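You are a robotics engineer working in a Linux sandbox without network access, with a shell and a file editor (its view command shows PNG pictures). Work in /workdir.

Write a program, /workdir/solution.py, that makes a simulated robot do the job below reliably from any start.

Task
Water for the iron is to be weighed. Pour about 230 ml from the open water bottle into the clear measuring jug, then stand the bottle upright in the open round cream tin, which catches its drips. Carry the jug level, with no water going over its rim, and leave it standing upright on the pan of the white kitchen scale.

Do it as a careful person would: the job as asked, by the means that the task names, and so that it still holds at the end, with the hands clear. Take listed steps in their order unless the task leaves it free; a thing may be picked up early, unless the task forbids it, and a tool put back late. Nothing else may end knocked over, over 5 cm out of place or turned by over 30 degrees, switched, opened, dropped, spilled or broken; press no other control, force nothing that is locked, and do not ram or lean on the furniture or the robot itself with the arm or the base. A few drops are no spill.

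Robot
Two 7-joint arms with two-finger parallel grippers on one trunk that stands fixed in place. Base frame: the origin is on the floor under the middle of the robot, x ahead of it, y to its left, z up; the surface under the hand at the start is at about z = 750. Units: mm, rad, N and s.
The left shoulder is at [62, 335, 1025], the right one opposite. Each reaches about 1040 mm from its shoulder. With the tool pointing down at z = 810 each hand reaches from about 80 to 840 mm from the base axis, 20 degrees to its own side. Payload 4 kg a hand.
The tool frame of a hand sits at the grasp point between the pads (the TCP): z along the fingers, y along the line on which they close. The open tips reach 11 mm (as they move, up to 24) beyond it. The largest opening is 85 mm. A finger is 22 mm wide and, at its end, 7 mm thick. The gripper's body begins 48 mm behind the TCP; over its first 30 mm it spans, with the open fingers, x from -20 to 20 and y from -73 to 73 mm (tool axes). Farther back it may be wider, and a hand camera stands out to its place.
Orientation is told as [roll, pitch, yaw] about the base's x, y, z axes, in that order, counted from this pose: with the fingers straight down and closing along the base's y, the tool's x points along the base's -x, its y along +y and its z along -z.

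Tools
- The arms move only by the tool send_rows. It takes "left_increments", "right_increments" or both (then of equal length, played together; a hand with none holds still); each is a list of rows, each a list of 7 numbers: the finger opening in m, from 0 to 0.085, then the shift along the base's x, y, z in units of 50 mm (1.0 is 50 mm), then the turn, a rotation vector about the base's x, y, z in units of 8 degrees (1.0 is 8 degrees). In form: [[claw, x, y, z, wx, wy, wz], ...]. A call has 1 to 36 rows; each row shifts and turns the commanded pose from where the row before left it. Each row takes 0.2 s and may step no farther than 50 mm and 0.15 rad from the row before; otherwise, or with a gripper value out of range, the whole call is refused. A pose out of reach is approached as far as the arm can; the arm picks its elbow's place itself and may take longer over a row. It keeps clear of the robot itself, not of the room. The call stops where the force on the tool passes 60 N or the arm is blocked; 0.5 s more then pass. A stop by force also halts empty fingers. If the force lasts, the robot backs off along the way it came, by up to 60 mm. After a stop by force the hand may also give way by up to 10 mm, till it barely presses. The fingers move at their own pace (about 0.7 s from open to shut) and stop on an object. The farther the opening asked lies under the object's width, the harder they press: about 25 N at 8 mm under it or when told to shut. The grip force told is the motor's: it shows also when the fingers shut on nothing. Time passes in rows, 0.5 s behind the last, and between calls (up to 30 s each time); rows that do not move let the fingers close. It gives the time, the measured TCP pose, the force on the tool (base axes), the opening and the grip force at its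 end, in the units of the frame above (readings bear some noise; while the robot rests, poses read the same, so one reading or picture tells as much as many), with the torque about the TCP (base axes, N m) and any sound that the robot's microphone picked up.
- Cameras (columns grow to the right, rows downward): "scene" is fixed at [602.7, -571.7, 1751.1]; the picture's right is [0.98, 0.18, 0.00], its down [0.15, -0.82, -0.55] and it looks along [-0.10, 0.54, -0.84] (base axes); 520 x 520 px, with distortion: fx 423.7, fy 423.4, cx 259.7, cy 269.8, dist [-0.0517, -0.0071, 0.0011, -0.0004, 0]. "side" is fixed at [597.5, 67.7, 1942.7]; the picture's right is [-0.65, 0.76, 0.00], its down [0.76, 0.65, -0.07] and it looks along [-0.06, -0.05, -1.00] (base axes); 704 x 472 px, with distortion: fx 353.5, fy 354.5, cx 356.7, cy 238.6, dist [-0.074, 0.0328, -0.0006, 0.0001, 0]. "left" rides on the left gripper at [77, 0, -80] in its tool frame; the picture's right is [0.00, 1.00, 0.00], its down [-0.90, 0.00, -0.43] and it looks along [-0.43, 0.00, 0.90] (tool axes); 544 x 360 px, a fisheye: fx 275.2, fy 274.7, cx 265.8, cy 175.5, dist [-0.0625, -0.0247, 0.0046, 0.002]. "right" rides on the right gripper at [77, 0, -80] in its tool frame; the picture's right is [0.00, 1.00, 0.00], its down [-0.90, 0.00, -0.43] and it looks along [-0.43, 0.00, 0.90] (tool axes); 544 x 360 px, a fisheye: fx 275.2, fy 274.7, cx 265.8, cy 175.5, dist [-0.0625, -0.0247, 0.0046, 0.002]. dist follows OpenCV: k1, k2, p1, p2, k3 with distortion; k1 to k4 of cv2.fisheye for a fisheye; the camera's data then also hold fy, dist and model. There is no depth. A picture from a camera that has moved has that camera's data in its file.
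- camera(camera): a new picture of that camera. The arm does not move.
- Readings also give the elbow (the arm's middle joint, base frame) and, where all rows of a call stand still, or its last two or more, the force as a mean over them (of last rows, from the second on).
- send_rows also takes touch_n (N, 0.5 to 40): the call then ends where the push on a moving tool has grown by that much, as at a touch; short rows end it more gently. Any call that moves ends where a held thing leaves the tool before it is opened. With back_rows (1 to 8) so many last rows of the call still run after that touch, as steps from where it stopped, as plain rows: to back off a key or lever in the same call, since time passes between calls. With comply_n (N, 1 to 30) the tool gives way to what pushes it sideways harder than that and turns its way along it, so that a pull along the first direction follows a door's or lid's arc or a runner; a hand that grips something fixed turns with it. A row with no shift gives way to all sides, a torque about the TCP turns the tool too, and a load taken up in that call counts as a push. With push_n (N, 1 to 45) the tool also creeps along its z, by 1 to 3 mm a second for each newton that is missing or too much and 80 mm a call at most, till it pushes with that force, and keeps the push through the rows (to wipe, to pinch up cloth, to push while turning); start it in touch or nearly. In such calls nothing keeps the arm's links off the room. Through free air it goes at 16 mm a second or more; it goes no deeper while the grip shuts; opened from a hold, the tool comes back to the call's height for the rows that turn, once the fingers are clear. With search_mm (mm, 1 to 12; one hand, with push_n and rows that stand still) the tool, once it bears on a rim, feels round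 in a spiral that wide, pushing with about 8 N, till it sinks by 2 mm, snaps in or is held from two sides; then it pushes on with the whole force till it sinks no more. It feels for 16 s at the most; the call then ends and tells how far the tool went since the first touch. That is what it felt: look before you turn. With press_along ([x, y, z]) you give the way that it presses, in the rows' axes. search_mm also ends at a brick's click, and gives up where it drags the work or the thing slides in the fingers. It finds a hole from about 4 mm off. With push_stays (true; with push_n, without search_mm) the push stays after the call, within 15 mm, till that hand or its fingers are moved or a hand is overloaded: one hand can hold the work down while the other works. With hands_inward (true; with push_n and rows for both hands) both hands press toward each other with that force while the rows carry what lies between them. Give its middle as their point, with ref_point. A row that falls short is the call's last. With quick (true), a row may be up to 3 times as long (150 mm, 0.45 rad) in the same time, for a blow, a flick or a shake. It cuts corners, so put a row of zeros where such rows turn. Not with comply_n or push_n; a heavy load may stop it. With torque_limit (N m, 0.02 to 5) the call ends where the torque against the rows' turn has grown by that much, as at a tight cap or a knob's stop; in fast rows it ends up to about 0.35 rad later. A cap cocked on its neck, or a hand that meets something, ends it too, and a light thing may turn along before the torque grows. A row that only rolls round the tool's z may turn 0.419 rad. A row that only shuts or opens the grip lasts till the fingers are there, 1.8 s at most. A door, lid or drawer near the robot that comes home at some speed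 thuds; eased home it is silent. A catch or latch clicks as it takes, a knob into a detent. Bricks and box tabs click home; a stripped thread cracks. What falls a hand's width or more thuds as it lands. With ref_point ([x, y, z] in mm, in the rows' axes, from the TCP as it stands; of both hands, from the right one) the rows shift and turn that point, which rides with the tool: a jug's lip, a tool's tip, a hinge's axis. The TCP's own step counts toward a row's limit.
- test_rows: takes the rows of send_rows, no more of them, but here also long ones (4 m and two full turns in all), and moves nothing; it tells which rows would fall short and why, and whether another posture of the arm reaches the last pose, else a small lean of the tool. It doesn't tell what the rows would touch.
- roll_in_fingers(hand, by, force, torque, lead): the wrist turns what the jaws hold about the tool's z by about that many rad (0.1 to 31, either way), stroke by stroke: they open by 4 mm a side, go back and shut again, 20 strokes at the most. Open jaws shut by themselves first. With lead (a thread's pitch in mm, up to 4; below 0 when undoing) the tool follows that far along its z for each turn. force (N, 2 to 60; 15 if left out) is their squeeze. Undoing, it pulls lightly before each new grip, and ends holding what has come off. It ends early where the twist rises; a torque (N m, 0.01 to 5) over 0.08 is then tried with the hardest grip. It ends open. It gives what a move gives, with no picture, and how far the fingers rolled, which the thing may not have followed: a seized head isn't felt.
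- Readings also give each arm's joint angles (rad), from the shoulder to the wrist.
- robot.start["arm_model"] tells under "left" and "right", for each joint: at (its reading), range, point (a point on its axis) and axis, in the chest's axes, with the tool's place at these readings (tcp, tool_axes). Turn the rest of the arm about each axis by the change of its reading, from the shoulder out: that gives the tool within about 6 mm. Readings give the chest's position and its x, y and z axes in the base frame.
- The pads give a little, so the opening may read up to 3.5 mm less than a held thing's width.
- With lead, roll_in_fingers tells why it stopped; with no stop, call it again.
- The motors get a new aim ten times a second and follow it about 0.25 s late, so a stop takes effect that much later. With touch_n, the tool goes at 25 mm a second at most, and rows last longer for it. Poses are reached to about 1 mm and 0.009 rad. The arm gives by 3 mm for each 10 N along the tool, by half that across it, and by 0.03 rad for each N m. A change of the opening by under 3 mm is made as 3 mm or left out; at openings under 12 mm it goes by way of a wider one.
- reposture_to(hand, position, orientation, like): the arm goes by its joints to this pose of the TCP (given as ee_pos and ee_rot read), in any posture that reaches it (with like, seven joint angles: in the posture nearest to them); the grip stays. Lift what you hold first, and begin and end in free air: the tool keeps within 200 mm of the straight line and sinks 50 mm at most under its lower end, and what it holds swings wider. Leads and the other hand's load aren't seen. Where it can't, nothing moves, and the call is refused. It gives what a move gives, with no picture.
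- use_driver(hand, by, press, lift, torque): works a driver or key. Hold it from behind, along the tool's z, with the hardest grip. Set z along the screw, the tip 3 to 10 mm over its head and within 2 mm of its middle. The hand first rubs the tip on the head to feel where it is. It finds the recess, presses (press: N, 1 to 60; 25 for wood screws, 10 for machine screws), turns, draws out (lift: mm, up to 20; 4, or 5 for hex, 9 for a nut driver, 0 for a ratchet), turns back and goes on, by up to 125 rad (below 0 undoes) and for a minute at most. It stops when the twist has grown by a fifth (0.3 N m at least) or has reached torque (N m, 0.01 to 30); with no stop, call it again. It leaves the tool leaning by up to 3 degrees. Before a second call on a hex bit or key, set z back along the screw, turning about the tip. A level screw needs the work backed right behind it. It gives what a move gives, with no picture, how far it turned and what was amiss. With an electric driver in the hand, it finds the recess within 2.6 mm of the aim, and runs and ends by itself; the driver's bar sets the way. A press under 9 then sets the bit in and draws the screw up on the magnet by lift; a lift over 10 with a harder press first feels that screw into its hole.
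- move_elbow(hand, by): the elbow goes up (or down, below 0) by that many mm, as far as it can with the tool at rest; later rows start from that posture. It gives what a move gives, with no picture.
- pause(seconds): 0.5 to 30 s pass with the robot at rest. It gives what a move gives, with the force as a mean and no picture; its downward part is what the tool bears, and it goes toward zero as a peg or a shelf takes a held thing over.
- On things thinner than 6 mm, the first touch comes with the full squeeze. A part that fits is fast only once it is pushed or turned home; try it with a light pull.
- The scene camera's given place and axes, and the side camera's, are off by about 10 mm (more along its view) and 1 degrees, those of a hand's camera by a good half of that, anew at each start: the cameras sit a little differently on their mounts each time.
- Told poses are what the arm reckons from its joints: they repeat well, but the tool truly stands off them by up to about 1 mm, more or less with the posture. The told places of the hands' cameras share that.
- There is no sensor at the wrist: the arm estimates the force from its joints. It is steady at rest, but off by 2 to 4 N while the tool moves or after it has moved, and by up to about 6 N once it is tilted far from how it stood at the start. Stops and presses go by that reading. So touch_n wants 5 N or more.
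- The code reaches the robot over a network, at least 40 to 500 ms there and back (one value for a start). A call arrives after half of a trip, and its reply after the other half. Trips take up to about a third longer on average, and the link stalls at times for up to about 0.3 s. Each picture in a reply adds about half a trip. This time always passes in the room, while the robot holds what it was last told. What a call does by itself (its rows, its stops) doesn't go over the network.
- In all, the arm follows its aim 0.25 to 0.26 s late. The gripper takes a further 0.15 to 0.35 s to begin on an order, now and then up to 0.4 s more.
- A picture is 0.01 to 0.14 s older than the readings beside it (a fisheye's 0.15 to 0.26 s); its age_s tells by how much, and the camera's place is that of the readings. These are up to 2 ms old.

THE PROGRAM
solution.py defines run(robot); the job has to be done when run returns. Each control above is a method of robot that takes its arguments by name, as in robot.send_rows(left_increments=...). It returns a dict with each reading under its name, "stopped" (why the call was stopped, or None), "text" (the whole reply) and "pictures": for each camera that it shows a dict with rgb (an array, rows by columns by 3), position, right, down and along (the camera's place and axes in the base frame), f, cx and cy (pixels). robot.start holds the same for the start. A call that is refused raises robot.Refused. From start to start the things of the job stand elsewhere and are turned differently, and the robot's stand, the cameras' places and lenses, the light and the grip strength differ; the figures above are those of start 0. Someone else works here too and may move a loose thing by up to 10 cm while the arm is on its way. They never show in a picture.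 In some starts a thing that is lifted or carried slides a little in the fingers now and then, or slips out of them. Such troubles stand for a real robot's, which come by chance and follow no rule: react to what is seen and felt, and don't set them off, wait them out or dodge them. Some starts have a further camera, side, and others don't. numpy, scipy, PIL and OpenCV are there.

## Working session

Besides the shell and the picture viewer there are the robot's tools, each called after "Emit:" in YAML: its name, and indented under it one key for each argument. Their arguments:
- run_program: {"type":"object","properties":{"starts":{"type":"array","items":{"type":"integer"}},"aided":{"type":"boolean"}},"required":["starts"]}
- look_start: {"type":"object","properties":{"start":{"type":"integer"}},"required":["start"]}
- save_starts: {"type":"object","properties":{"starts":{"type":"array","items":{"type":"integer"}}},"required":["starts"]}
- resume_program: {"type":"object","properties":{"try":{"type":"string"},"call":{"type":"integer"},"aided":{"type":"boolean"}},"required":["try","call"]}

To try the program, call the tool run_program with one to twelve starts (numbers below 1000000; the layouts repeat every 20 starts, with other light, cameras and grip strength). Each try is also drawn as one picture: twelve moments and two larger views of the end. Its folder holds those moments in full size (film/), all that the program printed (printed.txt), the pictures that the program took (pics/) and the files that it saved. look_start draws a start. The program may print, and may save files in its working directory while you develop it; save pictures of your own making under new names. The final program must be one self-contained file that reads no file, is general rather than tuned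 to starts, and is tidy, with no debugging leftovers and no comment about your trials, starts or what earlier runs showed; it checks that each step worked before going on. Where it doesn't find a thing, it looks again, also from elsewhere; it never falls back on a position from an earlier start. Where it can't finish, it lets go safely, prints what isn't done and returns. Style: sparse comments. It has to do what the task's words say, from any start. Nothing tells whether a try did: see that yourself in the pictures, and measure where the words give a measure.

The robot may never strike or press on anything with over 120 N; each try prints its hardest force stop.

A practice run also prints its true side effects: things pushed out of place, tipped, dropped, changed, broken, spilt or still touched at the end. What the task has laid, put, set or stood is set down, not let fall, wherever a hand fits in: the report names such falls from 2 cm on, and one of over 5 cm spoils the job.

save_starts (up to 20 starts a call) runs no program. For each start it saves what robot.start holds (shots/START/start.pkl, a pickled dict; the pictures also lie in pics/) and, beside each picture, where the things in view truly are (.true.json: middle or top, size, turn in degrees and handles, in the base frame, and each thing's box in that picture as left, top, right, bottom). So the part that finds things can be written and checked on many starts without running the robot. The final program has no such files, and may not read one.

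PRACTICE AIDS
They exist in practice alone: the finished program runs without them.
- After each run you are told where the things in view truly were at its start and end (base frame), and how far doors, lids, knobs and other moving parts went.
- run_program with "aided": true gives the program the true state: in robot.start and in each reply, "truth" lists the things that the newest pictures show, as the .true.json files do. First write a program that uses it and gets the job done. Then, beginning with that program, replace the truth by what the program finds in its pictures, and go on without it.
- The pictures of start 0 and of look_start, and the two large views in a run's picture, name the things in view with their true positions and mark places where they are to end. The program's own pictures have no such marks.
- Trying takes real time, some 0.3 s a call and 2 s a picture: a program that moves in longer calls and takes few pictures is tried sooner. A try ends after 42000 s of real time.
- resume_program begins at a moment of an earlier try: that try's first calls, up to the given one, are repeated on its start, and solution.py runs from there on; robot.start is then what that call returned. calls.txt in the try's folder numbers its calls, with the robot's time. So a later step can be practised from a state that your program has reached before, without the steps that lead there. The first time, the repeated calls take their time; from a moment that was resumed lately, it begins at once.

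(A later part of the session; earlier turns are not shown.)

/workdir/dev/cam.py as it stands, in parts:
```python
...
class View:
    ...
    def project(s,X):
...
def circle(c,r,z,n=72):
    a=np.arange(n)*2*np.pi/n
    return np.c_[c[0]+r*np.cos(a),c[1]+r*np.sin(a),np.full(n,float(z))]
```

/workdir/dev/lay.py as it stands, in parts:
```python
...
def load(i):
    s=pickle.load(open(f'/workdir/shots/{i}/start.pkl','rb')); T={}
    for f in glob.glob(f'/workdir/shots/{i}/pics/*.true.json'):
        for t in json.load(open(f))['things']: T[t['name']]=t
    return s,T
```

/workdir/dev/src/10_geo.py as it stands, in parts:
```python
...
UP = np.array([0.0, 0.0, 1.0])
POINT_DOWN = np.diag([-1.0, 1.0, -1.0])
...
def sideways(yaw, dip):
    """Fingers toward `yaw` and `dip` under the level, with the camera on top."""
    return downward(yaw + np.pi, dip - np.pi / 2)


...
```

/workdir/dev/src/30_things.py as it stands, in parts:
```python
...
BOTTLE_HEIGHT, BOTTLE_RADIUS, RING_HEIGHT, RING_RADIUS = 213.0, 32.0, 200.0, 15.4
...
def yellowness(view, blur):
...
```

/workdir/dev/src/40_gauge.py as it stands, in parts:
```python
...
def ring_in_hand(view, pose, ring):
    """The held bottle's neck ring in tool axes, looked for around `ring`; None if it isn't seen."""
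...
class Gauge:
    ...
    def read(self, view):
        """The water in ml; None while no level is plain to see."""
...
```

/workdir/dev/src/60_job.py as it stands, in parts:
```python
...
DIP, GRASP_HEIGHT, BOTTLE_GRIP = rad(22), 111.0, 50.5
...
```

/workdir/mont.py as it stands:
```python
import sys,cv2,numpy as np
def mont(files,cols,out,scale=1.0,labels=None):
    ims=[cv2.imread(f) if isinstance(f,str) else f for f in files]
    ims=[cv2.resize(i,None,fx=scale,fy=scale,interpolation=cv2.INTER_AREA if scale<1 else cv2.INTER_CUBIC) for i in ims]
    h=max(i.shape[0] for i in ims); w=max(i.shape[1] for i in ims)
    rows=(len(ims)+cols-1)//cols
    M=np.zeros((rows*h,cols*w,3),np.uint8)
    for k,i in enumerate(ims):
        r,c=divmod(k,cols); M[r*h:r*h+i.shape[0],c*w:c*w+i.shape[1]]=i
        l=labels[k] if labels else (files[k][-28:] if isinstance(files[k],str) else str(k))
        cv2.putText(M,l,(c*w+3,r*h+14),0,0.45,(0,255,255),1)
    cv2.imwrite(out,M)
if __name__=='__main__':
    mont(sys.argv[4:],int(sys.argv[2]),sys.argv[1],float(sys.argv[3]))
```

```bash
cd /workdir/dev; cat src/60_job.py; cat devhook.py build.sh
```

```text
# The job

SURVEY = (('right', (420, -160), -10, 12, 380), ('left', (820, 130), 0, 38, 450), ('left', (520, 110), 50, 12, 400),
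          ('left', (580, 40), 95, -30, 440), ('right', (540, -120), -90, 15, 390), ('right', (390, 80), -170, 8, 390),
          ('right', (420, 90), -250, 35, 430))
SECOND_SURVEY = (('right', (330, -60), -220, 20, 460), ('right', (560, -60), -160, 20, 460),
                 ('left', (700, 150), 100, -20, 480), ('left', (400, 160), 70, -10, 460))
DIP, GRASP_HEIGHT, BOTTLE_GRIP = rad(22), 111.0, 50.5
TILTS = np.array([0, 15, 30, 45, 55, 65, 72, 79, 86, 93, 100.0])
LIP_HEIGHTS = np.array([245, 245, 240, 228, 212, 196, 186, 176, 168, 165, 165.0])
LIP_BACK = np.array([170, 140, 100, 55, 28, 20, 20, 20, 20, 20, 20.0])
ML_PER_DEGREE = 22.0
PINCH_DEPTH, CARRY_HEIGHT = 24.0, 42.0


class Job:
    def __init__(self, robot):
        self.rig = Rig(robot)
        self.room = Room(self.rig)
        self.places, self.held = self.room.places, self.room.held
        self.shots = []
        self.water, self.tilt, self.pouring_tilt, self.tipped = 0.0, 0.0, 80.0, None

    def survey(self):
        rig = self.rig
        for hand, xy, yaw, tilt, distance in SECOND_SURVEY if self.shots else SURVEY:
            pose = viewpoint(at(xy, TABLE + 50), rad(yaw), rad(tilt), distance)
            if hand in dict(self.shots) or not rig.reposture(hand, pose):
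                rig.travel(hand, pose)
            self.shots.append((hand, rig.look(hand)))
        rig.travel('right', REST['right'])
        rig.mounts = calibrate(self.shots) or {}
        if not rig.mounts and len(self.shots) == len(SURVEY):
            raise Trouble('the cameras do not agree')
        for thing in (JUG, BOTTLE, TIN, SCALE):
            place = thing.find([view for _, view in self.shots])
            if place is None:
                raise Trouble(f'the {thing.name} is not to be seen')
            self.places[thing] = place

    def release(self, hand, distance):
        self.rig.grip(hand, OPEN)
        self.held[hand], self.room.load[hand] = None, np.empty((0, 4))
        self.rig.back_off(hand, distance)

    def holds(self, hand):
        return self.rig.width(hand) > self.rig.opening[hand] + 1.5

    # The bottle in the left hand

    def bottle_grasp(self, yaw, back=0.0):
        R = sideways(yaw, DIP)
        return at(self.places[BOTTLE], TABLE + GRASP_HEIGHT + max(back - 70, 0) / 2) - back * R[:, 2], R

    def take_bottle(self):
        rig, room = self.rig, self.room
        gaps = {yaw: room.gap('left', [self.bottle_grasp(yaw, back) for back in range(0, 151, 15)], [BOTTLE])
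                for yaw in rad(np.arange(-130, 1, 7))}
        yaws = sorted((yaw for yaw in gaps if gaps[yaw] > 6), key=lambda yaw: 20 * abs(yaw - rad(-88)) - min(gaps[yaw], 35))
        yaw = room.choose('left', yaws, lambda yaw: (self.bottle_grasp(yaw, 150), [self.bottle_grasp(yaw)]))
        if yaw is None:
            raise Trouble('there is no room to take the bottle')
        room.go('left', self.bottle_grasp(yaw, 150))
        room.confirm(BOTTLE, [rig.look('left')])
        rig.through('left', [self.bottle_grasp(yaw, 70)], 25, ease=True)
        room.confirm(BOTTLE, [rig.look('left')])
        rig.through('left', [self.bottle_grasp(yaw, 55), self.bottle_grasp(yaw)], 14)
        rig.grip('left', BOTTLE_GRIP)
        expected = rig.pose('left')[1].T @ UP * (RING_HEIGHT - GRASP_HEIGHT)
        ring = ring_in_hand(rig.look('left'), rig.pose('left'), expected)
        if ring is None or norm(ring - expected) > 13 or not self.holds('left'):
            raise Trouble('the bottle is not between the fingers', BOTTLE)
        self.held['left'], self.ring_bias = BOTTLE, expected - ring
        self.note_ring(expected)
        rig.shift('left', 30 * UP, 8, True)
        self.check_bottle()

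    def note_ring(self, ring):
        self.ring, self.axis = ring, ring / norm(ring)
        self.dip = np.arctan2(-self.axis[2], self.axis[0])
        self.foot = ring - RING_HEIGHT * self.axis
        self.room.load['left'] = np.array([[*(self.foot + h * self.axis), r] for h, r in
                                           ((20, 32), (55, 32), (90, 32), (125, 32), (155, 26), (180, 18), (200, 16))])

    def check_bottle(self):
        """Follow the bottle if it slides in the fingers."""
        ring = ring_in_hand(self.rig.look('left'), self.rig.pose('left'), self.ring - self.ring_bias)
        if not self.holds('left'):
            raise Trouble('the bottle has slipped out of the hand')
        if ring is not None and norm(ring + self.ring_bias - self.ring) > 2.5:
            self.note_ring((ring + self.ring_bias) * [1, 0, 1])

    def bottle_at(self, xy, height, yaw):
        """The tool pose that has the bottle upright with its foot `height` over the table."""
        R = sideways(yaw, self.dip)
        return at(xy, TABLE + height) - R @ self.foot, R

    # Pouring

    def pouring(self, yaw):
        """The tool pose as a function of the bottle's tilt, and how much higher than usual it is."""
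        forward = heading(yaw)
        mouthward = np.cross(forward, UP)
        jug = self.places[JUG].copy()

        def pose(tilt, lift):
            Q = rot(forward * rad(tilt))
            R = Q @ sideways(yaw, self.dip)
            lip = R @ (self.foot + BOTTLE_HEIGHT * self.axis) + 12 * Q @ mouthward
            height, back = np.interp(tilt, TILTS, LIP_HEIGHTS) + lift, np.interp(tilt, TILTS, LIP_BACK)
            return at(jug, TABLE + height) - back * mouthward - lip, R

        def clear(tilt, lift):
            return self.room.gap('left', [pose(tilt + d, lift) for d in (-4, 0, 4)], other_hand=False) > 8

        lifts = [next((lift for lift in range(0, 120, 3) if clear(tilt, lift)), 120) for tilt in TILTS]
        return lambda tilt: pose(tilt, np.interp(tilt, TILTS, lifts)), np.mean(lifts[6:]) + 0.2 * max(lifts)

    def plan_pour(self):
        options = [(*self.pouring(yaw), yaw) for yaw in rad(np.arange(-125, -59, 5))]
        options.sort(key=lambda option: option[1] + 30 * abs(option[2] - rad(-100)))
        for most in (98, 93):
            for tipped, _, yaw in options:
                if self.room.can_go('left', tipped(0), [tipped(tilt) for tilt in np.linspace(10, most, 10)]):
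                    return tipped, yaw, most
        raise Trouble('the jug is out of reach for pouring')

    def place_gauge(self, yaw):
        """Give the right hand a low view of the jug, clear of the left hand's path."""
        room, path = self.room, self.room.balls('left', map(self.tipped, TILTS))
        poses = [(at(self.places[JUG], TABLE + 130) - 140 * heading(a), downward(a, rad(32)))
                 for a in yaw + rad(200 + np.array([0, -15, 15, -30, 30, -45, 45]))]
        poses = [pose for pose in poses
                 if min(room.gap('right', [pose]), gap_between(room.balls('right', [pose]), path)) > 20]
        pose = room.choose('right', poses, lambda pose: (pose,))
        if pose is None:
            raise Trouble('there is no room to watch the jug')
        room.go('right', pose)

    def tip(self, tilt, step):
        tilts = np.linspace(self.tilt, tilt, max(int(np.ceil(abs(tilt - self.tilt) / step)), 1) + 1)[1:]
        self.tilt = max(self.tilt, tilt)
        self.rig.follow('left', between(self.rig.pose('left'), self.tipped(tilts[0]), 8, 0.08)
                        + [self.tipped(t) for t in tilts[1:]])
        self.tilt = tilt

    def measure(self, gauge):
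        """Read the level once the flow has died down; near the mark, several times for the ripples."""
        readings = []
        for seconds in (5, 1.2, 0.9):
            self.rig.wait(seconds)
            water = gauge.read(self.rig.look('right'))
            if water is not None:
                readings.append(water)
                self.water = np.median(readings)
            if self.water < TARGET_ML - 40:
                break

    def pour(self):
        rig, room = self.rig, self.room
        if not self.held['left']:
            self.take_bottle()
        room.watch('right', JUG)
        room.confirm(JUG, [rig.look('right')])
        self.tipped, yaw, most = self.plan_pour()
        room.go('left', self.tipped(0))
        self.place_gauge(yaw)
        self.check_bottle()
        self.tip(50, 2.5)
        self.check_bottle()
        gauge = Gauge(rig.look('right'), self.places[JUG], self.water == 0)
        self.tip(68, 1.5)
        tilt = self.pouring_tilt
        while self.water < TARGET_ML - 5:
            if self.tilt >= most:
                raise Trouble(f'only about {self.water:.0f} ml could be poured')
            self.check_bottle()
            self.pouring_tilt = min(tilt, most)
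            self.tip(self.pouring_tilt, 0.4)
            self.measure(gauge)
            tilt += np.clip(0.8 * (TARGET_ML - self.water) / ML_PER_DEGREE, 0.2, 3)
        self.tip(0, 3)

    # The bottle into the tin

    def stand_bottle(self):
        rig, room = self.rig, self.room
        if not self.held['left'] and not self.bottle_in_tin():
            room.floor[BOTTLE] = 0.0
            self.take_bottle()
        if self.held['left']:
            room.watch('right', TIN)
            room.confirm(TIN, [rig.look('right')])
            self.check_bottle()
            xy, yaw = self.tin_spot()
            room.go('left', self.bottle_at(xy, TIN_HEIGHT + 35, yaw))
            self.check_bottle()
            room.confirm(TIN, [rig.look('right')])
            rig.through('left', [self.bottle_at(xy, TIN_HEIGHT + 15, yaw)], 10)
            if rig.lower('left', self.bottle_at(xy, TIN_FLOOR, yaw)[0][2]) > 25:
                rig.through('left', [self.bottle_at(xy, TIN_HEIGHT + 35, yaw)], 10)
                raise Trouble('the bottle does not go into the tin', TIN)
            self.places[BOTTLE], room.floor[BOTTLE] = xy, TIN_FLOOR
            self.release('left', 130)
        views = [rig.look('left'), rig.look('right')]
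        room.confirm(TIN, views, 100)
        room.confirm(BOTTLE, views, 40)
        if not self.bottle_in_tin():
            raise Trouble('the bottle is not in the tin')
        room.rest('left')

    def bottle_in_tin(self):
        return norm((self.places[BOTTLE] - self.places[TIN])[:2]) < TIN_RADIUS - 20

    def tin_spot(self):
        """A reachable place in the tin, a little toward the hand, and the hand's yaw there."""
        tin = at(self.places[TIN], 0)
        yaws = bearing(tin - self.rig.arms['left'].points[1]) + rad(np.array([0, -20, 20, -40]))
        spots = [(tin - nearer * heading(yaw), yaw) for nearer in (12, 38) for yaw in yaws]
        spot = self.room.choose('left', spots, lambda s: (self.bottle_at(s[0], TIN_HEIGHT + 35, s[1]),
                                                          [self.bottle_at(s[0], 0, s[1])]))
        if spot is None:
            raise Trouble('the tin is out of reach')
        return spot

    # The jug onto the scale

    def jug_foot(self):
        return at(self.places[JUG], TABLE + self.room.floor[JUG])

    def pan(self):
        return at(self.places[SCALE] + PAN_OFFSET * heading(self.places[SCALE][2]), TABLE + SCALE_HEIGHT)

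    def jug_grasp(self, angle, turn, back=0.0):
        """Fingers astride the jug's wall, at this angle from its handle."""
        angle += self.places[JUG][2]
        taper = np.arctan2(JUG_RIM - JUG_BASE, JUG_HEIGHT)
        R = rot(np.cross(UP, heading(angle)) * taper) @ downward(angle + turn)
        height = JUG_HEIGHT - PINCH_DEPTH
        return self.jug_foot() + height * UP + (jug_radius(height) - 1) * heading(angle) - back * R[:, 2], R

    def take_jug(self):
        rig, room = self.rig, self.room
        carry = self.pan() - self.jug_foot()

        def effort(grasp):
            return norm(rotvec(self.jug_grasp(*grasp)[1] @ rig.pose('right')[1].T)) + 2 * abs(abs(grasp[0]) - np.pi / 2)

        def way(grasp):
            p, R = self.jug_grasp(*grasp)
            shifts = (0, CARRY_HEIGHT * UP, carry + 25 * UP, carry, carry + 150 * UP)
            return self.jug_grasp(*grasp, 150), [(p + shift, R) for shift in shifts]

        grasps = [(angle, turn) for angle in rad([90, -90, 70, -70, 108, -108]) for turn in rad([90, -90])]
        grasps = [grasp for grasp in grasps if room.gap('right', [self.jug_grasp(*grasp)], [JUG]) > 10]
        grasp = room.choose('right', sorted(grasps, key=effort), way)
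        if grasp is None:
            raise Trouble('the jug is out of reach')
        room.go('right', self.jug_grasp(*grasp, 150))
        room.confirm(JUG, [rig.look('right')])
        rig.through('right', [self.jug_grasp(*grasp, 70)], 25, ease=True)
        room.confirm(JUG, [rig.look('right')])
        rig.through('right', [self.jug_grasp(*grasp)], 14)
        rig.grip('right', 0)
        if not 2 < rig.width('right') < 10:
            raise Trouble('the jug is not between the fingers', JUG)
        self.held['right'], self.jug_offset = JUG, rig.pose('right')[0] - self.jug_foot()

    def carry_jug(self, xy, step):
        pose = at(xy, TABLE + CARRY_HEIGHT) + self.jug_offset, self.rig.pose('right')[1]
        self.rig.through('right', [pose], step, ease=True)
        if not self.holds('right'):
            raise Trouble('the jug has slipped out of the hand')

    def note_jug(self):
        """Take the jug to be standing under the right hand."""
        self.places[JUG] = at(self.rig.pose('right')[0] - self.jug_offset, self.places[JUG][2])
        offset = at(self.places[JUG] - self.places[SCALE], 0) @ rot(UP * self.places[SCALE][2])
        self.room.floor[JUG] = SCALE_HEIGHT if (np.abs(offset[:2]) < [110, 85]).all() else 0.0

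    def jug_on_pan(self):
        return self.room.floor[JUG] > 0 and norm((self.jug_foot() - self.pan())[:2]) < 18

    def weigh(self):
        rig, room = self.rig, self.room
        if not self.held['right'] and not self.jug_on_pan():
            room.watch('right', SCALE)
            room.confirm(SCALE, [rig.look('right')])
            self.take_jug()
            self.carry_jug(self.jug_foot(), 8)
        if self.held['right']:
            self.carry_jug(self.pan(), 20)
            room.confirm(SCALE, [rig.look('right')])
            self.note_jug()
            rig.lower('right', self.jug_foot()[2] + self.jug_offset[2])
            self.release('right', 170)
        view = rig.look('right')
        room.confirm(JUG, [view])
        room.confirm(SCALE, [view])
        if not self.jug_on_pan():
            raise Trouble('the jug is not on the pan')
        rig.shift('right', 60 * UP)

    # When something goes wrong

    def persist(self, step):
        trouble = None
        for _ in range(7):
            try:
                if trouble is not None:
                    self.recover(getattr(trouble, 'lost', None))
                return step()
            except (Trouble, self.rig.robot.Refused) as new:
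                trouble = new
        raise trouble

    def recover(self, lost):
        """Right the bottle, clear the empty hands, and find what is lost."""
        rig, room = self.rig, self.room
        if self.tilt > 0 and self.holds('left'):
            self.tip(0, 3)
        self.tilt = 0.0
        for hand, thing in self.held.items():
            if thing and not self.holds(hand):
                lost = thing
                p, R = rig.pose(hand)
                if thing is JUG:
                    self.note_jug()
                else:
                    self.places[BOTTLE] = at(p + R @ self.foot, 0)
                self.release(hand, 120)
            elif not thing and rig.pose(hand)[0][2] < TABLE + 200:
                self.release(hand, 100)
        if lost:
            room.search(lost)

    def let_go(self):
        """Stand down whatever is still held, and take the hands away."""
        for action in (lambda: self.recover(None), self.put_bottle_back, self.put_jug_down,
                       lambda: self.room.rest('left'), lambda: self.room.rest('right')):
            try:
                action()
            except (Trouble, self.rig.robot.Refused) as trouble:
                print(f'While letting go: {trouble}.')

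    def put_bottle_back(self):
        if not self.held['left']:
            return
        yaws = bearing(self.rig.pose('left')[1][:, 2]) + rad(np.array([0, -40, 40, -80]))
        spots = [(self.places[BOTTLE] + shift, yaw) for shift in ([0, 0, 0], [0, -90, 0], [90, -90, 0]) for yaw in yaws]
        spots = [(xy, yaw) for xy, yaw in spots if self.room.gap('left', [self.bottle_at(xy, 40, yaw)]) > 8]
        spot = self.room.choose('left', spots, lambda s: (self.bottle_at(s[0], 40, s[1]), [self.bottle_at(s[0], 0, s[1])]))
        if spot is None:
            raise Trouble('there is no place for the bottle, so it stays in the hand')
        self.room.go('left', self.bottle_at(spot[0], 40, spot[1]))
        self.rig.lower('left', self.bottle_at(spot[0], 0, spot[1])[0][2])
        self.places[BOTTLE] = spot[0]
        self.release('left', 130)

    def put_jug_down(self):
        if self.held['right']:
            self.rig.lower('right', TABLE + self.jug_offset[2])
            self.note_jug()
            self.release('right', 170)


def run(robot):
    job = Job(robot)
    steps = [('finding the things', job.survey), ('pouring the water', job.pour),
             ('standing the bottle in the tin', job.stand_bottle), ('putting the jug on the scale', job.weigh)]
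    for i, (_, step) in enumerate(steps):
        try:
            job.persist(step)
        except (Trouble, robot.Refused) as trouble:
            job.let_go()
            print(f'Stopped: {trouble}. Not done: ' + '; '.join(words for words, _ in steps[i:]) + '.')
            return
    print(f'Done, with about {job.water:.0f} ml in the jug.')


import pickle, time, sys, traceback
np.set_printoptions(precision=1, suppress=True, linewidth=180)
LOG, CALLS, NOTES, JOBS = [], [], [], []
_call, _run, _init, _spot, _read, _check = Rig.call, run, Job.__init__, Room.spot, Gauge.read, Job.check_bottle
def _where(n=4):
    f = sys._getframe(2); names = []
    while f and len(names) < n:
        if f.f_code.co_name[0] not in '_<' and f.f_code.co_name not in ('run', 'call', 'play', 'follow', 'through'): names.append(f.f_code.co_name)
        f = f.f_back
    return '<'.join(names)
def note(s): CALLS.append('      # ' + s); NOTES.append(s)
def _dev_look(self, camera):
    pic = self.call('camera', camera=camera)['pictures'][camera]
    j = JOBS[-1]
    LOG.append(dict(tag='%d %s' % (len(LOG), _where(3)), cam=camera, pic=pic, mount=self.mounts.get(camera), tilt=j.tilt,
                    places={t.name: p.copy() for t, p in j.places.items()}, floor={t.name: f for t, f in j.room.floor.items()},
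                    r={k: v for k, v in self.state.items() if k not in ('pictures', 'text', 'arm_model')}))
    return View(pic, self.mounts.get(camera))
def _dev_call(self, control, **a):
    r = _call(self, control, **a)
    if control != 'camera':
        h = a.get('hand') or ('right' if 'right_increments' in a else 'left')
        CALLS.append('%5.1f %s %-5s p%s q%s el%s F%s w%s/%s %s %s' % (r['t'], _where(2), h, np.round(r[h + '_ee_pos']).astype(int).tolist(), np.round(r[h + '_joint angles'], 1).tolist(), np.round(r[h + '_elbow']).astype(int).tolist(), r[h + '_force'], r[h + '_grip_width'], r[h + '_grip_force'], r['stopped'] or '', ' | '.join(l for l in r['text'].split('\n') if not l.startswith(('left_', 'right_', 't:', 'chest', 'truth')) and 'allow a turn' not in l)[:200]))
    return r
def _dev_init(self, robot): _init(self, robot); JOBS.append(self)
def _dev_spot(self, thing, views, reach=140):
    p = _spot(self, thing, views, reach); old = self.places[thing]
    V = [v.lowered(self.floor[thing]) for v in views]
    note('pic %d spot %s n%d %s q%.2f' % (len(LOG) - 1, thing.name, len(views), None if p is None else (p - old)[:2], thing.quality(V, old if p is None else p)))
    return p
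def _dev_read(self, view):
    r = _read(self, view); note('pic %d tilt %.1f read %.0f plain %.2f outline %.2f' % (len(LOG) - 1, JOBS[-1].tilt, r or -1, self.plain, self.outline(view, self.place[None])[0])); return r
def _dev_check(self):
    old = self.ring; _check(self)
    if self.ring is not old: note('pic %d SLIDE %s' % (len(LOG) - 1, self.ring - old))
Rig.look, Rig.call, Job.__init__, Room.spot, Gauge.read, Job.check_bottle = _dev_look, _dev_call, _dev_init, _dev_spot, _dev_read, _dev_check
_tinit = Trouble.__init__
def _dev_trouble(self, words, lost=None): _tinit(self, words, lost); note('pic %d TROUBLE %s' % (len(LOG) - 1, words)); print('trouble:', words[:150])
Trouble.__init__ = _dev_trouble
def _display(job):
    if job.room.floor[JUG] > 0 and job.room.held['right'] is None:
        s = job.places[SCALE]
        pose = at(job.pan() - 125 * heading(s[2]), 1000), downward(s[2] + np.pi)
        for yaw in (0, 60, -60, 120, -120, 180):
            pose = viewpoint(at(s - 86 * heading(s[2]), 768), s[2] + np.pi + rad(yaw), rad(-12 * np.cos(rad(yaw))), 290)
            if job.room.gap('right', [pose]) > 15 and job.room.can_go('right', pose):
                job.room.go('right', pose); break
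        job.rig.look('right'); LOG[-1]['tag'] = 'disp'
def run(robot):
    try:
        _run(robot)
        try: _display(JOBS[-1])
        except Trouble as e: print('display', e)
    finally:
        pickle.dump(LOG, open('log.pkl', 'wb')); pickle.dump({k: v for k, v in robot.start.items()}, open('start.pkl', 'wb'))
        open('moves.txt', 'w').write('\n'.join(CALLS) + '\n'); open('notes.txt', 'w').write('\n'.join(NOTES) + '\n')
#!/bin/bash
cd /workdir/dev
if [ "$1" = final ]; then cat src/*.py > ../solution.py; else cat src/*.py devhook.py > ../solution.py; fi
python3 -m py_compile ../solution.py && wc -l ../solution.py
```

```bash
cd /workdir/dev; echo ------; cat inhand.py tlib.py rep.py ed.py; ls /workdir /workdir/runs* | head -80
```

```text
------
exec(open('/workdir/dev/tlib.py').read())
for d in sys.argv[1:]:
    L=pickle.load(open(f'/workdir/runs/{d}/log.pkl','rb')); print(d)
    for l in L:
        if l['cam']=='left' and ('check_bottle' in l['tag'] or (l['r']['left_grip_width']<70)):
            r=l['r']; R=Rotation.from_euler('xyz', r['left_ee_rot']).as_matrix() @ POINT_DOWN
            t=[t for t in r.get('truth',[]) if t['name']=='water bottle']
            if t: print('  ',l['tag'][:3],'cmd %.0f true %d'%(l['tilt'],t[0]['tilt']),'dip %.0f'%np.degrees(np.arctan2(-R[2,2],np.hypot(R[2,0],R[2,1]))),'mid',R.T@(np.array(t[0]['centre'])-r['left_ee_pos']),r['left_grip_width'],r['left_grip_force'])
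import glob,pickle,time,sys,os
sys.path.insert(0,'/workdir')
for f in sorted(glob.glob('/workdir/dev/src/*.py')): exec(compile(open(f).read(),f,'exec'))
from mont import mont
np.set_printoptions(precision=1,suppress=True,linewidth=180)
def truth(L,upto=None):
    T={}
    for l in L[:upto]:
        for t in l['r'].get('truth',[]): T[t['name']]={**T.get(t['name'],{}),**t}
    o={}
    if 'measuring jug' in T:
        t=T['measuring jug']; y=rad(t['yaw']); o['jug']=np.r_[(np.array(t['centre'])-16.5*heading(y))[:2],y]
    if 'water bottle' in T: o['bottle']=np.r_[T['water bottle']['centre'][:2],0.]
    if 'button tin' in T: o['tin']=np.r_[T['button tin']['top'][:2],0.]
    if 'kitchen scale' in T: o['scale']=np.r_[T['kitchen scale']['centre'][:2],rad(T['kitchen scale']['yaw']+90)]
    return o
def err(p,t):
    return 'None' if p is None else '[%5.1f %5.1f %4.0f]'%(p[0]-t[0],p[1]-t[1],np.degrees(wrap(p[2]-t[2])))
def draw(v,items,scale=2):
    im=cv2.resize(v.rgb[:,:,::-1],None,fx=scale,fy=scale,interpolation=cv2.INTER_CUBIC)
    for th,p,c in items:
        if p is None: continue
        P=np.concatenate([q[0] for q in th.curves(v,np.array(p)[None],False)],1)[0] if isinstance(th,Thing) else th
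        for u in v.project(P): cv2.circle(im,tuple(np.int32((u+.5)*scale*4-2)),4,c,-1,cv2.LINE_AA,2)
    return im
"""rep.py PREFIX... : compact report of dev runs; display crops to v/d.png"""
exec(open('/workdir/dev/tlib.py').read())
import re
ims=[];lab=[]
for pre in sys.argv[1:]:
  for d in sorted(glob.glob(f'/workdir/runs/{pre}*'),key=lambda d:(d.split('_start')[0],int(d.split('start')[-1]))):
    if not os.path.exists(d+'/log.pkl'): continue
    L=pickle.load(open(d+'/log.pkl','rb')); N=open(d+'/notes.txt').read().split('\n'); o=[]
    for n in N:
        m=re.match(r'pic (\d+) spot (\w+) n(\d) (.*) q(.*)',n)
        if m:
            dd=None if m[4]=='None' else norm([float(x) for x in m[4].strip('[]').split()]); o.append('%s%s%s:%s/%s'%(m[1],m[2][0],'' if m[3]=='1' else m[3],'X' if dd is None else '%.0f'%dd,m[5].lstrip('0')))
        m=re.match(r'pic (\d+) tilt (\S+) read (\S+) plain (\S+) outline (\S+)',n)
        if m: o.append('%s°%s(%s,%s)'%(m[2],m[3],m[4].lstrip('0'),m[5].lstrip('0')))
        if 'SLIDE' in n or 'TROUBLE' in n: o.append(re.sub(r' +',' ',n[4:])[:90])
    mv=open(d+'/moves.txt').read()
    F=[float(x) for x in re.findall(r'left .* w5\d\.\d/(\S+)',mv)]; el=[int(x) for x in re.findall(r'el\[-?\d+, -?\d+, (\d+)\]',mv)]
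    print(os.path.basename(d),' '.join(o),'| grip %.0f-%.0f elbow %d'%(min(F or [0]),max(F or [0]),min(el)))
    if L[-1]['tag']=='disp':
        l=L[-1]; v=View(l['pic'],l['mount']); s=l['places']['scale']
        u,w=np.meshgrid(np.arange(40,-40,-.4),np.arange(-68,-104,-.4))
        im=v.sample(v.rgb,at(s,768)+w[...,None]*heading(s[2])+u[...,None]*heading(s[2]+np.pi/2))[:,:,::-1]
        ims.append(np.vstack([np.zeros((18,200,3),np.uint8),cv2.normalize(im.copy(),None,0,255,cv2.NORM_MINMAX)])); lab.append(os.path.basename(d).replace('start','')+' '+''.join(re.findall(r'about (\d+)',open(d+'/printed.txt').read())))
if ims: mont(ims,min(6,len(ims)),'/workdir/v/d.png',1.0,lab)
def sub(path, old, new, count=1):
    p = '/workdir/dev/' + path; s = open(p).read()
    assert old in s, 'missing in %s: %s' % (path, old[:60])
    open(p, 'w').write(s.replace(old, new, count))
def tail(path, marker, new, until=None):
    p = '/workdir/dev/' + path; s = open(p).read(); a = s.index(marker)
    open(p, 'w').write(s[:a] + new + (s[s.index(until, a + 1):] if until else ''))
/workdir:
__pycache__
dev
mont.py
pics
runs
shots
solution.py
start0
summ.py
v

/workdir/runs:
002_start0
003_start0
004_start0
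005_start0
006_start0
007_start1
007_start10
007_start13
007_start3
007_start5
007_start7
007_start8
007_start9
008_start1
009_start1
010_start1
010_start3
011_start8
012_start0
012_start2
012_start4
012_start5
012_start6
012_start7
```

```bash
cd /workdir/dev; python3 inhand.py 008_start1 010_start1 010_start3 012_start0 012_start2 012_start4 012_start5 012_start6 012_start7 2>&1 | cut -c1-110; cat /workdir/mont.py
```

```text
008_start1
   9 b cmd 0 true 0 dip 22 mid [-6.4  0.2 -2.9] 57.2 14.8
   10  cmd 0 true 0 dip 22 mid [-6.4  0.1 -2.6] 57.2 14.9
   12  cmd 0 true 0 dip 22 mid [-6.8 -0.3 -3. ] 57.2 14.3
   13  cmd 50 true 50 dip 14 mid [-10.1  -0.3  -2.2] 56.4 12.1
   16  cmd 80 true 80 dip 4 mid [-11.1   0.4  -2.1] 56.4 12.8
   18  cmd 83 true 83 dip 3 mid [-10.6  -0.2  -2.3] 56.4 13.2
   20  cmd 86 true 85 dip 2 mid [-10.7   0.3  -1.9] 56.4 12.3
   22  cmd 89 true 89 dip -0 mid [-10.4  -0.1  -1.9] 56.4 12.9
   25  cmd 0 true 1 dip 24 mid [-15.9  -0.3  -1.1] 56.4 11.6
   26  cmd 0 true 1 dip 28 mid [-18.3  -0.8   0.7] 56.4 11.9
010_start1
   9 t cmd 0 true 0 dip 22 mid [-2.8 -0.2  3.4] 55.6 15.5
   10  cmd 0 true 0 dip 22 mid [-3.8  0.1  4.1] 55.6 15.6
   12  cmd 0 true 2 dip 20 mid [-3.  -0.3  4.3] 55.6 15.5
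   13  cmd 50 true 50 dip 13 mid [-3.7  0.3  3.8] 55.9 16.3
   15  cmd 68 true 68 dip 7 mid [-4.2 -0.1  3.2] 55.1 16.5
   17  cmd 80 true 80 dip 3 mid [-4.2 -0.4  3.1] 55.1 17.0
   19  cmd 83 true 82 dip 2 mid [-4.   0.3  3.3] 55.1 16.7
   21  cmd 86 true 86 dip 1 mid [-4.4 -0.   2.8] 55.1 15.7
   23  cmd 88 true 88 dip 1 mid [-4.6 -0.1  2.8] 55.1 16.4
   26  cmd 0 true 1 dip 20 mid [-4.5 -0.3  3.3] 54.3 15.0
   27  cmd 0 true 2 dip 20 mid [-8.3 -0.1  3.2] 54.3 15.0
010_start3
   9 t cmd 0 true 0 dip 22 mid [-3.6 -0.1  5.6] 56.8 16.8
   10  cmd 0 true 0 dip 22 mid [-4.4  0.1  6. ] 56.8 16.4
   12  cmd 0 true 1 dip 22 mid [-4.1  0.1  5.8] 56.8 16.0
   13  cmd 50 true 50 dip 14 mid [-4.7  0.1  5.7] 56.8 16.4
   15  cmd 68 true 68 dip 8 mid [-3.6  0.6  5.6] 56.8 17.4
   17  cmd 80 true 80 dip 4 mid [-3.8 -0.1  5.7] 56.8 16.3
   19  cmd 83 true 83 dip 2 mid [-3.4 -0.4  5.4] 56.8 16.5
   21  cmd 86 true 86 dip 1 mid [-4.   0.3  5.4] 56.8 15.9
   23  cmd 88 true 88 dip 1 mid [-3.9  0.3  5.4] 56.8 16.4
   25  cmd 89 true 89 dip 0 mid [-3.5  0.8  5.7] 56.8 16.3
   28  cmd 0 true 0 dip 22 mid [-3.9  0.3  5.8] 56.8 15.7
   29  cmd 0 true 0 dip 22 mid [-4.1 -0.3  4.9] 56.8 15.6
012_start0
   9 t cmd 0 true 0 dip 22 mid [-2.   0.3  7.1] 56.0 14.7
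   10  cmd 0 true 0 dip 22 mid [-2.4  0.1  6.9] 56.0 14.0
   12  cmd 0 true 0 dip 22 mid [-3.  -0.4  7.1] 56.0 14.5
   13  cmd 50 true 50 dip 14 mid [-3.  -0.2  6.8] 56.4 14.2
   15  cmd 68 true 69 dip 8 mid [-2.4 -0.2  7.3] 56.4 15.1
   17  cmd 80 true 80 dip 4 mid [-3.  -0.1  7.1] 56.4 15.4
   19  cmd 83 true 83 dip 2 mid [-2.6  0.2  7.4] 56.4 14.8
   21  cmd 86 true 86 dip 2 mid [-3.2  0.   7.6] 56.4 15.4
   25  cmd 89 true 89 dip 0 mid [-3.3 -0.3  7.2] 56.4 13.9
   30  cmd 0 true 1 dip 22 mid [-2.3 -0.6  7. ] 56.0 13.9
   31  cmd 0 true 0 dip 22 mid [-1.8 -0.4  6.6] 56.0 13.7
012_start2
   9 t cmd 0 true 0 dip 22 mid [-2.5 -0.3  6.3] 56.1 20.1
   10  cmd 0 true 0 dip 22 mid [-2.7  0.1  6.9] 55.8 18.3
   12  cmd 0 true 1 dip 21 mid [-2.8 -0.2  7. ] 55.8 18.5
   13  cmd 50 true 50 dip 12 mid [-3.2  0.2  6.6] 56.1 19.3
   15  cmd 68 true 68 dip 7 mid [-3.   0.4  7. ] 56.1 19.1
   17  cmd 80 true 80 dip 3 mid [-3.2  0.6  6.7] 56.1 19.2
   19  cmd 83 true 83 dip 2 mid [-3.   0.   6.4] 56.1 19.3
   21  cmd 86 true 86 dip 1 mid [-2.5 -0.1  6.3] 56.1 19.0
   25  cmd 89 true 89 dip 1 mid [-3.1 -0.2  7. ] 56.1 18.8
   30  cmd 0 true 6 dip 16 mid [-3.3 -0.5  6.7] 56.1 18.7
   31  cmd 0 true 2 dip 20 mid [-2.3  0.2  6.2] 56.1 17.9
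012_start4
   9 t cmd 0 true 0 dip 22 mid [-2.3  0.   5.3] 56.6 16.7
   10  cmd 0 true 0 dip 22 mid [-2.3 -0.4  5. ] 56.6 15.7
   12  cmd 0 true 0 dip 22 mid [-2.9 -0.1  5.1] 56.6 16.3
   13  cmd 50 true 50 dip 14 mid [-3.2 -0.8  5.2] 56.6 16.5
   15  cmd 68 true 68 dip 7 mid [-3.1 -1.2  5.8] 56.6 16.0
   17  cmd 80 true 80 dip 3 mid [-3.5 -0.8  4.9] 57.4 16.5
   19  cmd 83 true 83 dip 2 mid [-3.1 -0.7  5.3] 56.6 16.7
   21  cmd 86 true 86 dip 1 mid [-3.  -0.8  4.8] 56.6 16.3
   25  cmd 89 true 89 dip 1 mid [-3.1 -0.2  5.6] 56.6 15.6
   30  cmd 0 true 4 dip 18 mid [-2.9 -0.5  5.4] 56.6 15.6
   31  cmd 0 true 1 dip 23 mid [-3.   0.9  4.9] 56.6 15.9
012_start5
   9 t cmd 0 true 1 dip 22 mid [-0.6  0.2  9.9] 56.8 16.6
   14  cmd 0 true 0 dip 22 mid [-1.1  0.2  7.6] 56.3 15.9
   19  cmd 0 true 0 dip 22 mid [-2.5  0.5  3.3] 56.3 15.2
   20  cmd 0 true 0 dip 22 mid [-4.1  0.6  4.4] 55.7 14.0
   22  cmd 0 true 1 dip 22 mid [-5.4 -0.4  3.4] 55.7 13.7
   23  cmd 50 true 50 dip 16 mid [-5.5 -0.3  3.5] 55.7 14.2
   25  cmd 68 true 68 dip 9 mid [-4.9 -0.3  4. ] 56.0 13.9
   27  cmd 80 true 80 dip 4 mid [-5.8  0.5  3.9] 56.0 14.2
   29  cmd 83 true 83 dip 3 mid [-5.   0.2  3.8] 56.0 13.6
   31  cmd 86 true 86 dip 2 mid [-5.2 -0.3  3.4] 55.7 13.8
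   35  cmd 89 true 89 dip 0 mid [-5.7 -0.1  4. ] 55.7 13.7
   40  cmd 0 true 2 dip 25 mid [-5.4 -0.2  4.6] 55.7 13.5
   41  cmd 0 true 2 dip 25 mid [-6.   0.4  3.8] 55.7 13.4
012_start6
   9 t cmd 0 true 0 dip 22 mid [-2.4  1.   5.6] 53.6 16.7
   10  cmd 0 true 0 dip 22 mid [-3.3  0.7  5.5] 53.6 16.0
   12  cmd 0 true 0 dip 22 mid [-2.9  0.8  4.9] 53.6 15.7
   13  cmd 50 true 50 dip 14 mid [-2.4  0.3  6. ] 53.6 16.5
   15  cmd 68 true 68 dip 7 mid [-2.6  0.6  5.7] 54.1 16.7
   17  cmd 80 true 80 dip 3 mid [-2.5  0.2  5.6] 54.1 16.5
   19  cmd 83 true 83 dip 1 mid [-3.4  0.5  5.6] 53.6 16.4
   21  cmd 86 true 86 dip 1 mid [-2.9 -0.2  5.2] 53.6 16.0
   25  cmd 89 true 89 dip -0 mid [-3.2 -0.1  5.6] 53.6 15.7
   30  cmd 0 true 29 dip -7 mid [-2.6  0.   5.5] 53.6 14.8
   31  cmd 0 true 30 dip -8 mid [-2.6  0.9  5.3] 53.6 15.7
012_start7
   9 t cmd 0 true 0 dip 22 mid [-1.3  1.6  8.1] 57.4 19.5
   10  cmd 0 true 0 dip 22 mid [-2.1  1.2  8.8] 57.7 16.6
   12  cmd 0 true 0 dip 22 mid [-4.6  1.3  8.8] 57.4 15.7
   13  cmd 50 true 48 dip 16 mid [-6.2  1.4  8. ] 56.2 13.2
   18  cmd 0 true 2 dip 25 mid [-7.2  1.1  8.5] 56.2 13.7
   19  cmd 50 true 50 dip 16 mid [-6.4  0.4  7.5] 57.0 14.3
   21  cmd 68 true 68 dip 9 mid [-6.9  0.6  7.6] 57.0 15.0
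   23  cmd 80 true 80 dip 4 mid [-6.2  0.3  7.6] 57.0 14.4
   25  cmd 83 true 83 dip 3 mid [-6.8  0.2  7.9] 57.0 14.8
   27  cmd 86 true 86 dip 2 mid [-6.8 -0.1  7.8] 57.0 14.5
   31  cmd 89 true 89 dip 0 mid [-5.7  0.1  7.9] 57.0 14.6
   36  cmd 0 true 3 dip 25 mid [-7.2  1.2  8.1] 56.2 13.5
   37  cmd 0 true 3 dip 25 mid [-6.9 -0.2  7.6] 56.2 13.7
import sys,cv2,numpy as np
def mont(files,cols,out,scale=1.0,labels=None):
    ims=[cv2.imread(f) if isinstance(f,str) else f for f in files]
    ims=[cv2.resize(i,None,fx=scale,fy=scale,interpolation=cv2.INTER_AREA if scale<1 else cv2.INTER_CUBIC) for i in ims]
    h=max(i.shape[0] for i in ims); w=max(i.shape[1] for i in ims)
    rows=(len(ims)+cols-1)//cols
    M=np.zeros((rows*h,cols*w,3),np.uint8)
    for k,i in enumerate(ims):
        r,c=divmod(k,cols); M[r*h:r*h+i.shape[0],c*w:c*w+i.shape[1]]=i
        l=labels[k] if labels else (files[k][-28:] if isinstance(files[k],str) else str(k))
        cv2.putText(M,l,(c*w+3,r*h+14),0,0.45,(0,255,255),1)
    cv2.imwrite(out,M)
if __name__=='__main__':
    mont(sys.argv[4:],int(sys.argv[2]),sys.argv[1],float(sys.argv[3]))
```

```bash
cd /workdir/dev; cat > ih.py <<'EOF'
exec(open('/workdir/dev/tlib.py').read())
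ims=[];lab=[]
for d,n in [('008_start1',9),('008_start1',26),('012_start5',9),('012_start6',9),('012_start6',21),('012_start7',37)]:
    L=pickle.load(open(f'/workdir/runs/{d}/log.pkl','rb'))
    l=L[n]; ims.append(l['pic']['rgb'][:,:,::-1].copy()); lab.append(d+' %d'%n)
mont(ims,3,'/workdir/v/a.png',1.0,lab)
EOF
python3 ih.py
```

```text
(no output)
```

View /workdir/v/a.png

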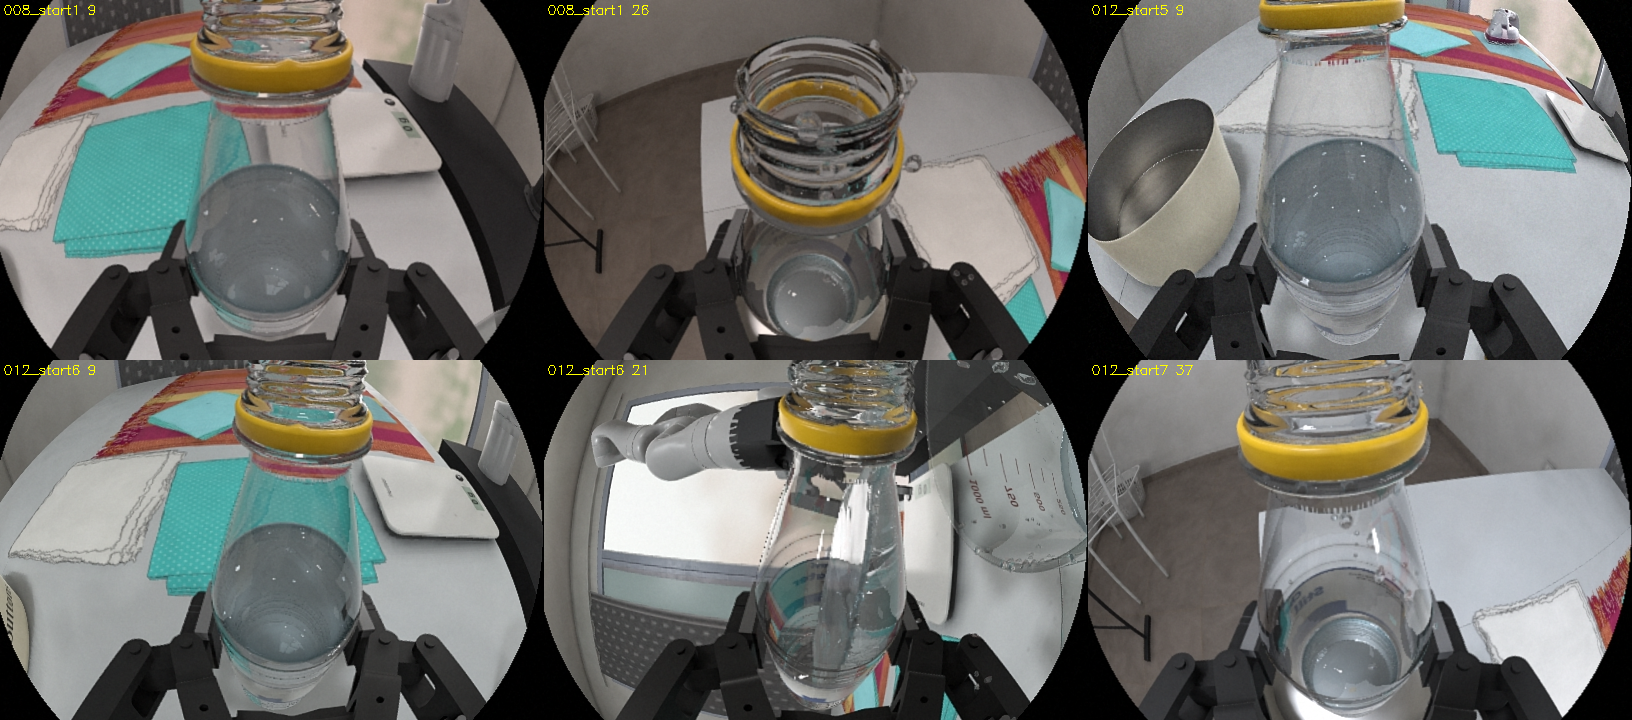

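```bash
cd /workdir/dev; cat > t10.py <<'EOF'
exec(open('/workdir/dev/tlib.py').read())
ax=sideways(0,DIP).T@UP; expected=ax*(RING_HEIGHT-GRASP_HEIGHT); print('expected',expected)
ims=[];lab=[]
for d,n in [('008_start1',9),('008_start1',26),('012_start5',9),('012_start6',9),('012_start6',21),('012_start7',37)]:
    L=pickle.load(open(f'/workdir/runs/{d}/log.pkl','rb'))
    l=L[n]; r=l['r']; R=Rotation.from_euler('xyz', r['left_ee_rot']).as_matrix() @ POINT_DOWN; p=np.array(r['left_ee_pos'])
    v=View(l['pic'],l['mount'])
    ring=ring_in_hand(v,(p,R),expected); print(d,n,ring,R.T@(v.place-p))
    y=yellowness(v,0.7); im=cv2.cvtColor(np.uint8(y*255),cv2.COLOR_GRAY2BGR)
    im=cv2.resize(im,None,fx=2,fy=2)
    if ring is not None:
        for h in (-2.5,2.5):
            a=np.linspace(0,2*np.pi,40); P=p+(ring+ax*h+RING_RADIUS*(np.cos(a)[:,None]*np.array([0,1,0])+np.sin(a)[:,None]*np.cross(ax,[0,1,0])))@R.T
            for u in v.project(P): cv2.circle(im,tuple(np.int32(u*2)),2,(0,0,255) if h<0 else (0,255,0),-1)
    ims.append(im[:480,280:840]); lab.append(d+' %d'%n)
mont(ims,3,'/workdir/v/a.png',1.0,lab)
EOF
python3 t10.py
```

```text
expected [ 82.5   0.  -33.3]
008_start1 9 [ 79.   -0.3 -30.9] [ 76.6  -2.  -86. ]
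008_start1 26 [ 60.8  -1.2 -39.6] [ 76.2  -3.  -86.4]
012_start5 9 [ 84.8  -1.1 -15.6] [ 71.3   4.6 -78.2]
012_start6 9 [ 81.2   4.4 -22.8] [ 79.3  -4.4 -87.5]
012_start6 21 [ 80.3   5.3 -20.1] [ 79.   -3.7 -88. ]
012_start7 37 [ 76.8   3.5 -30.4] [ 76.9   7.5 -76.5]
```

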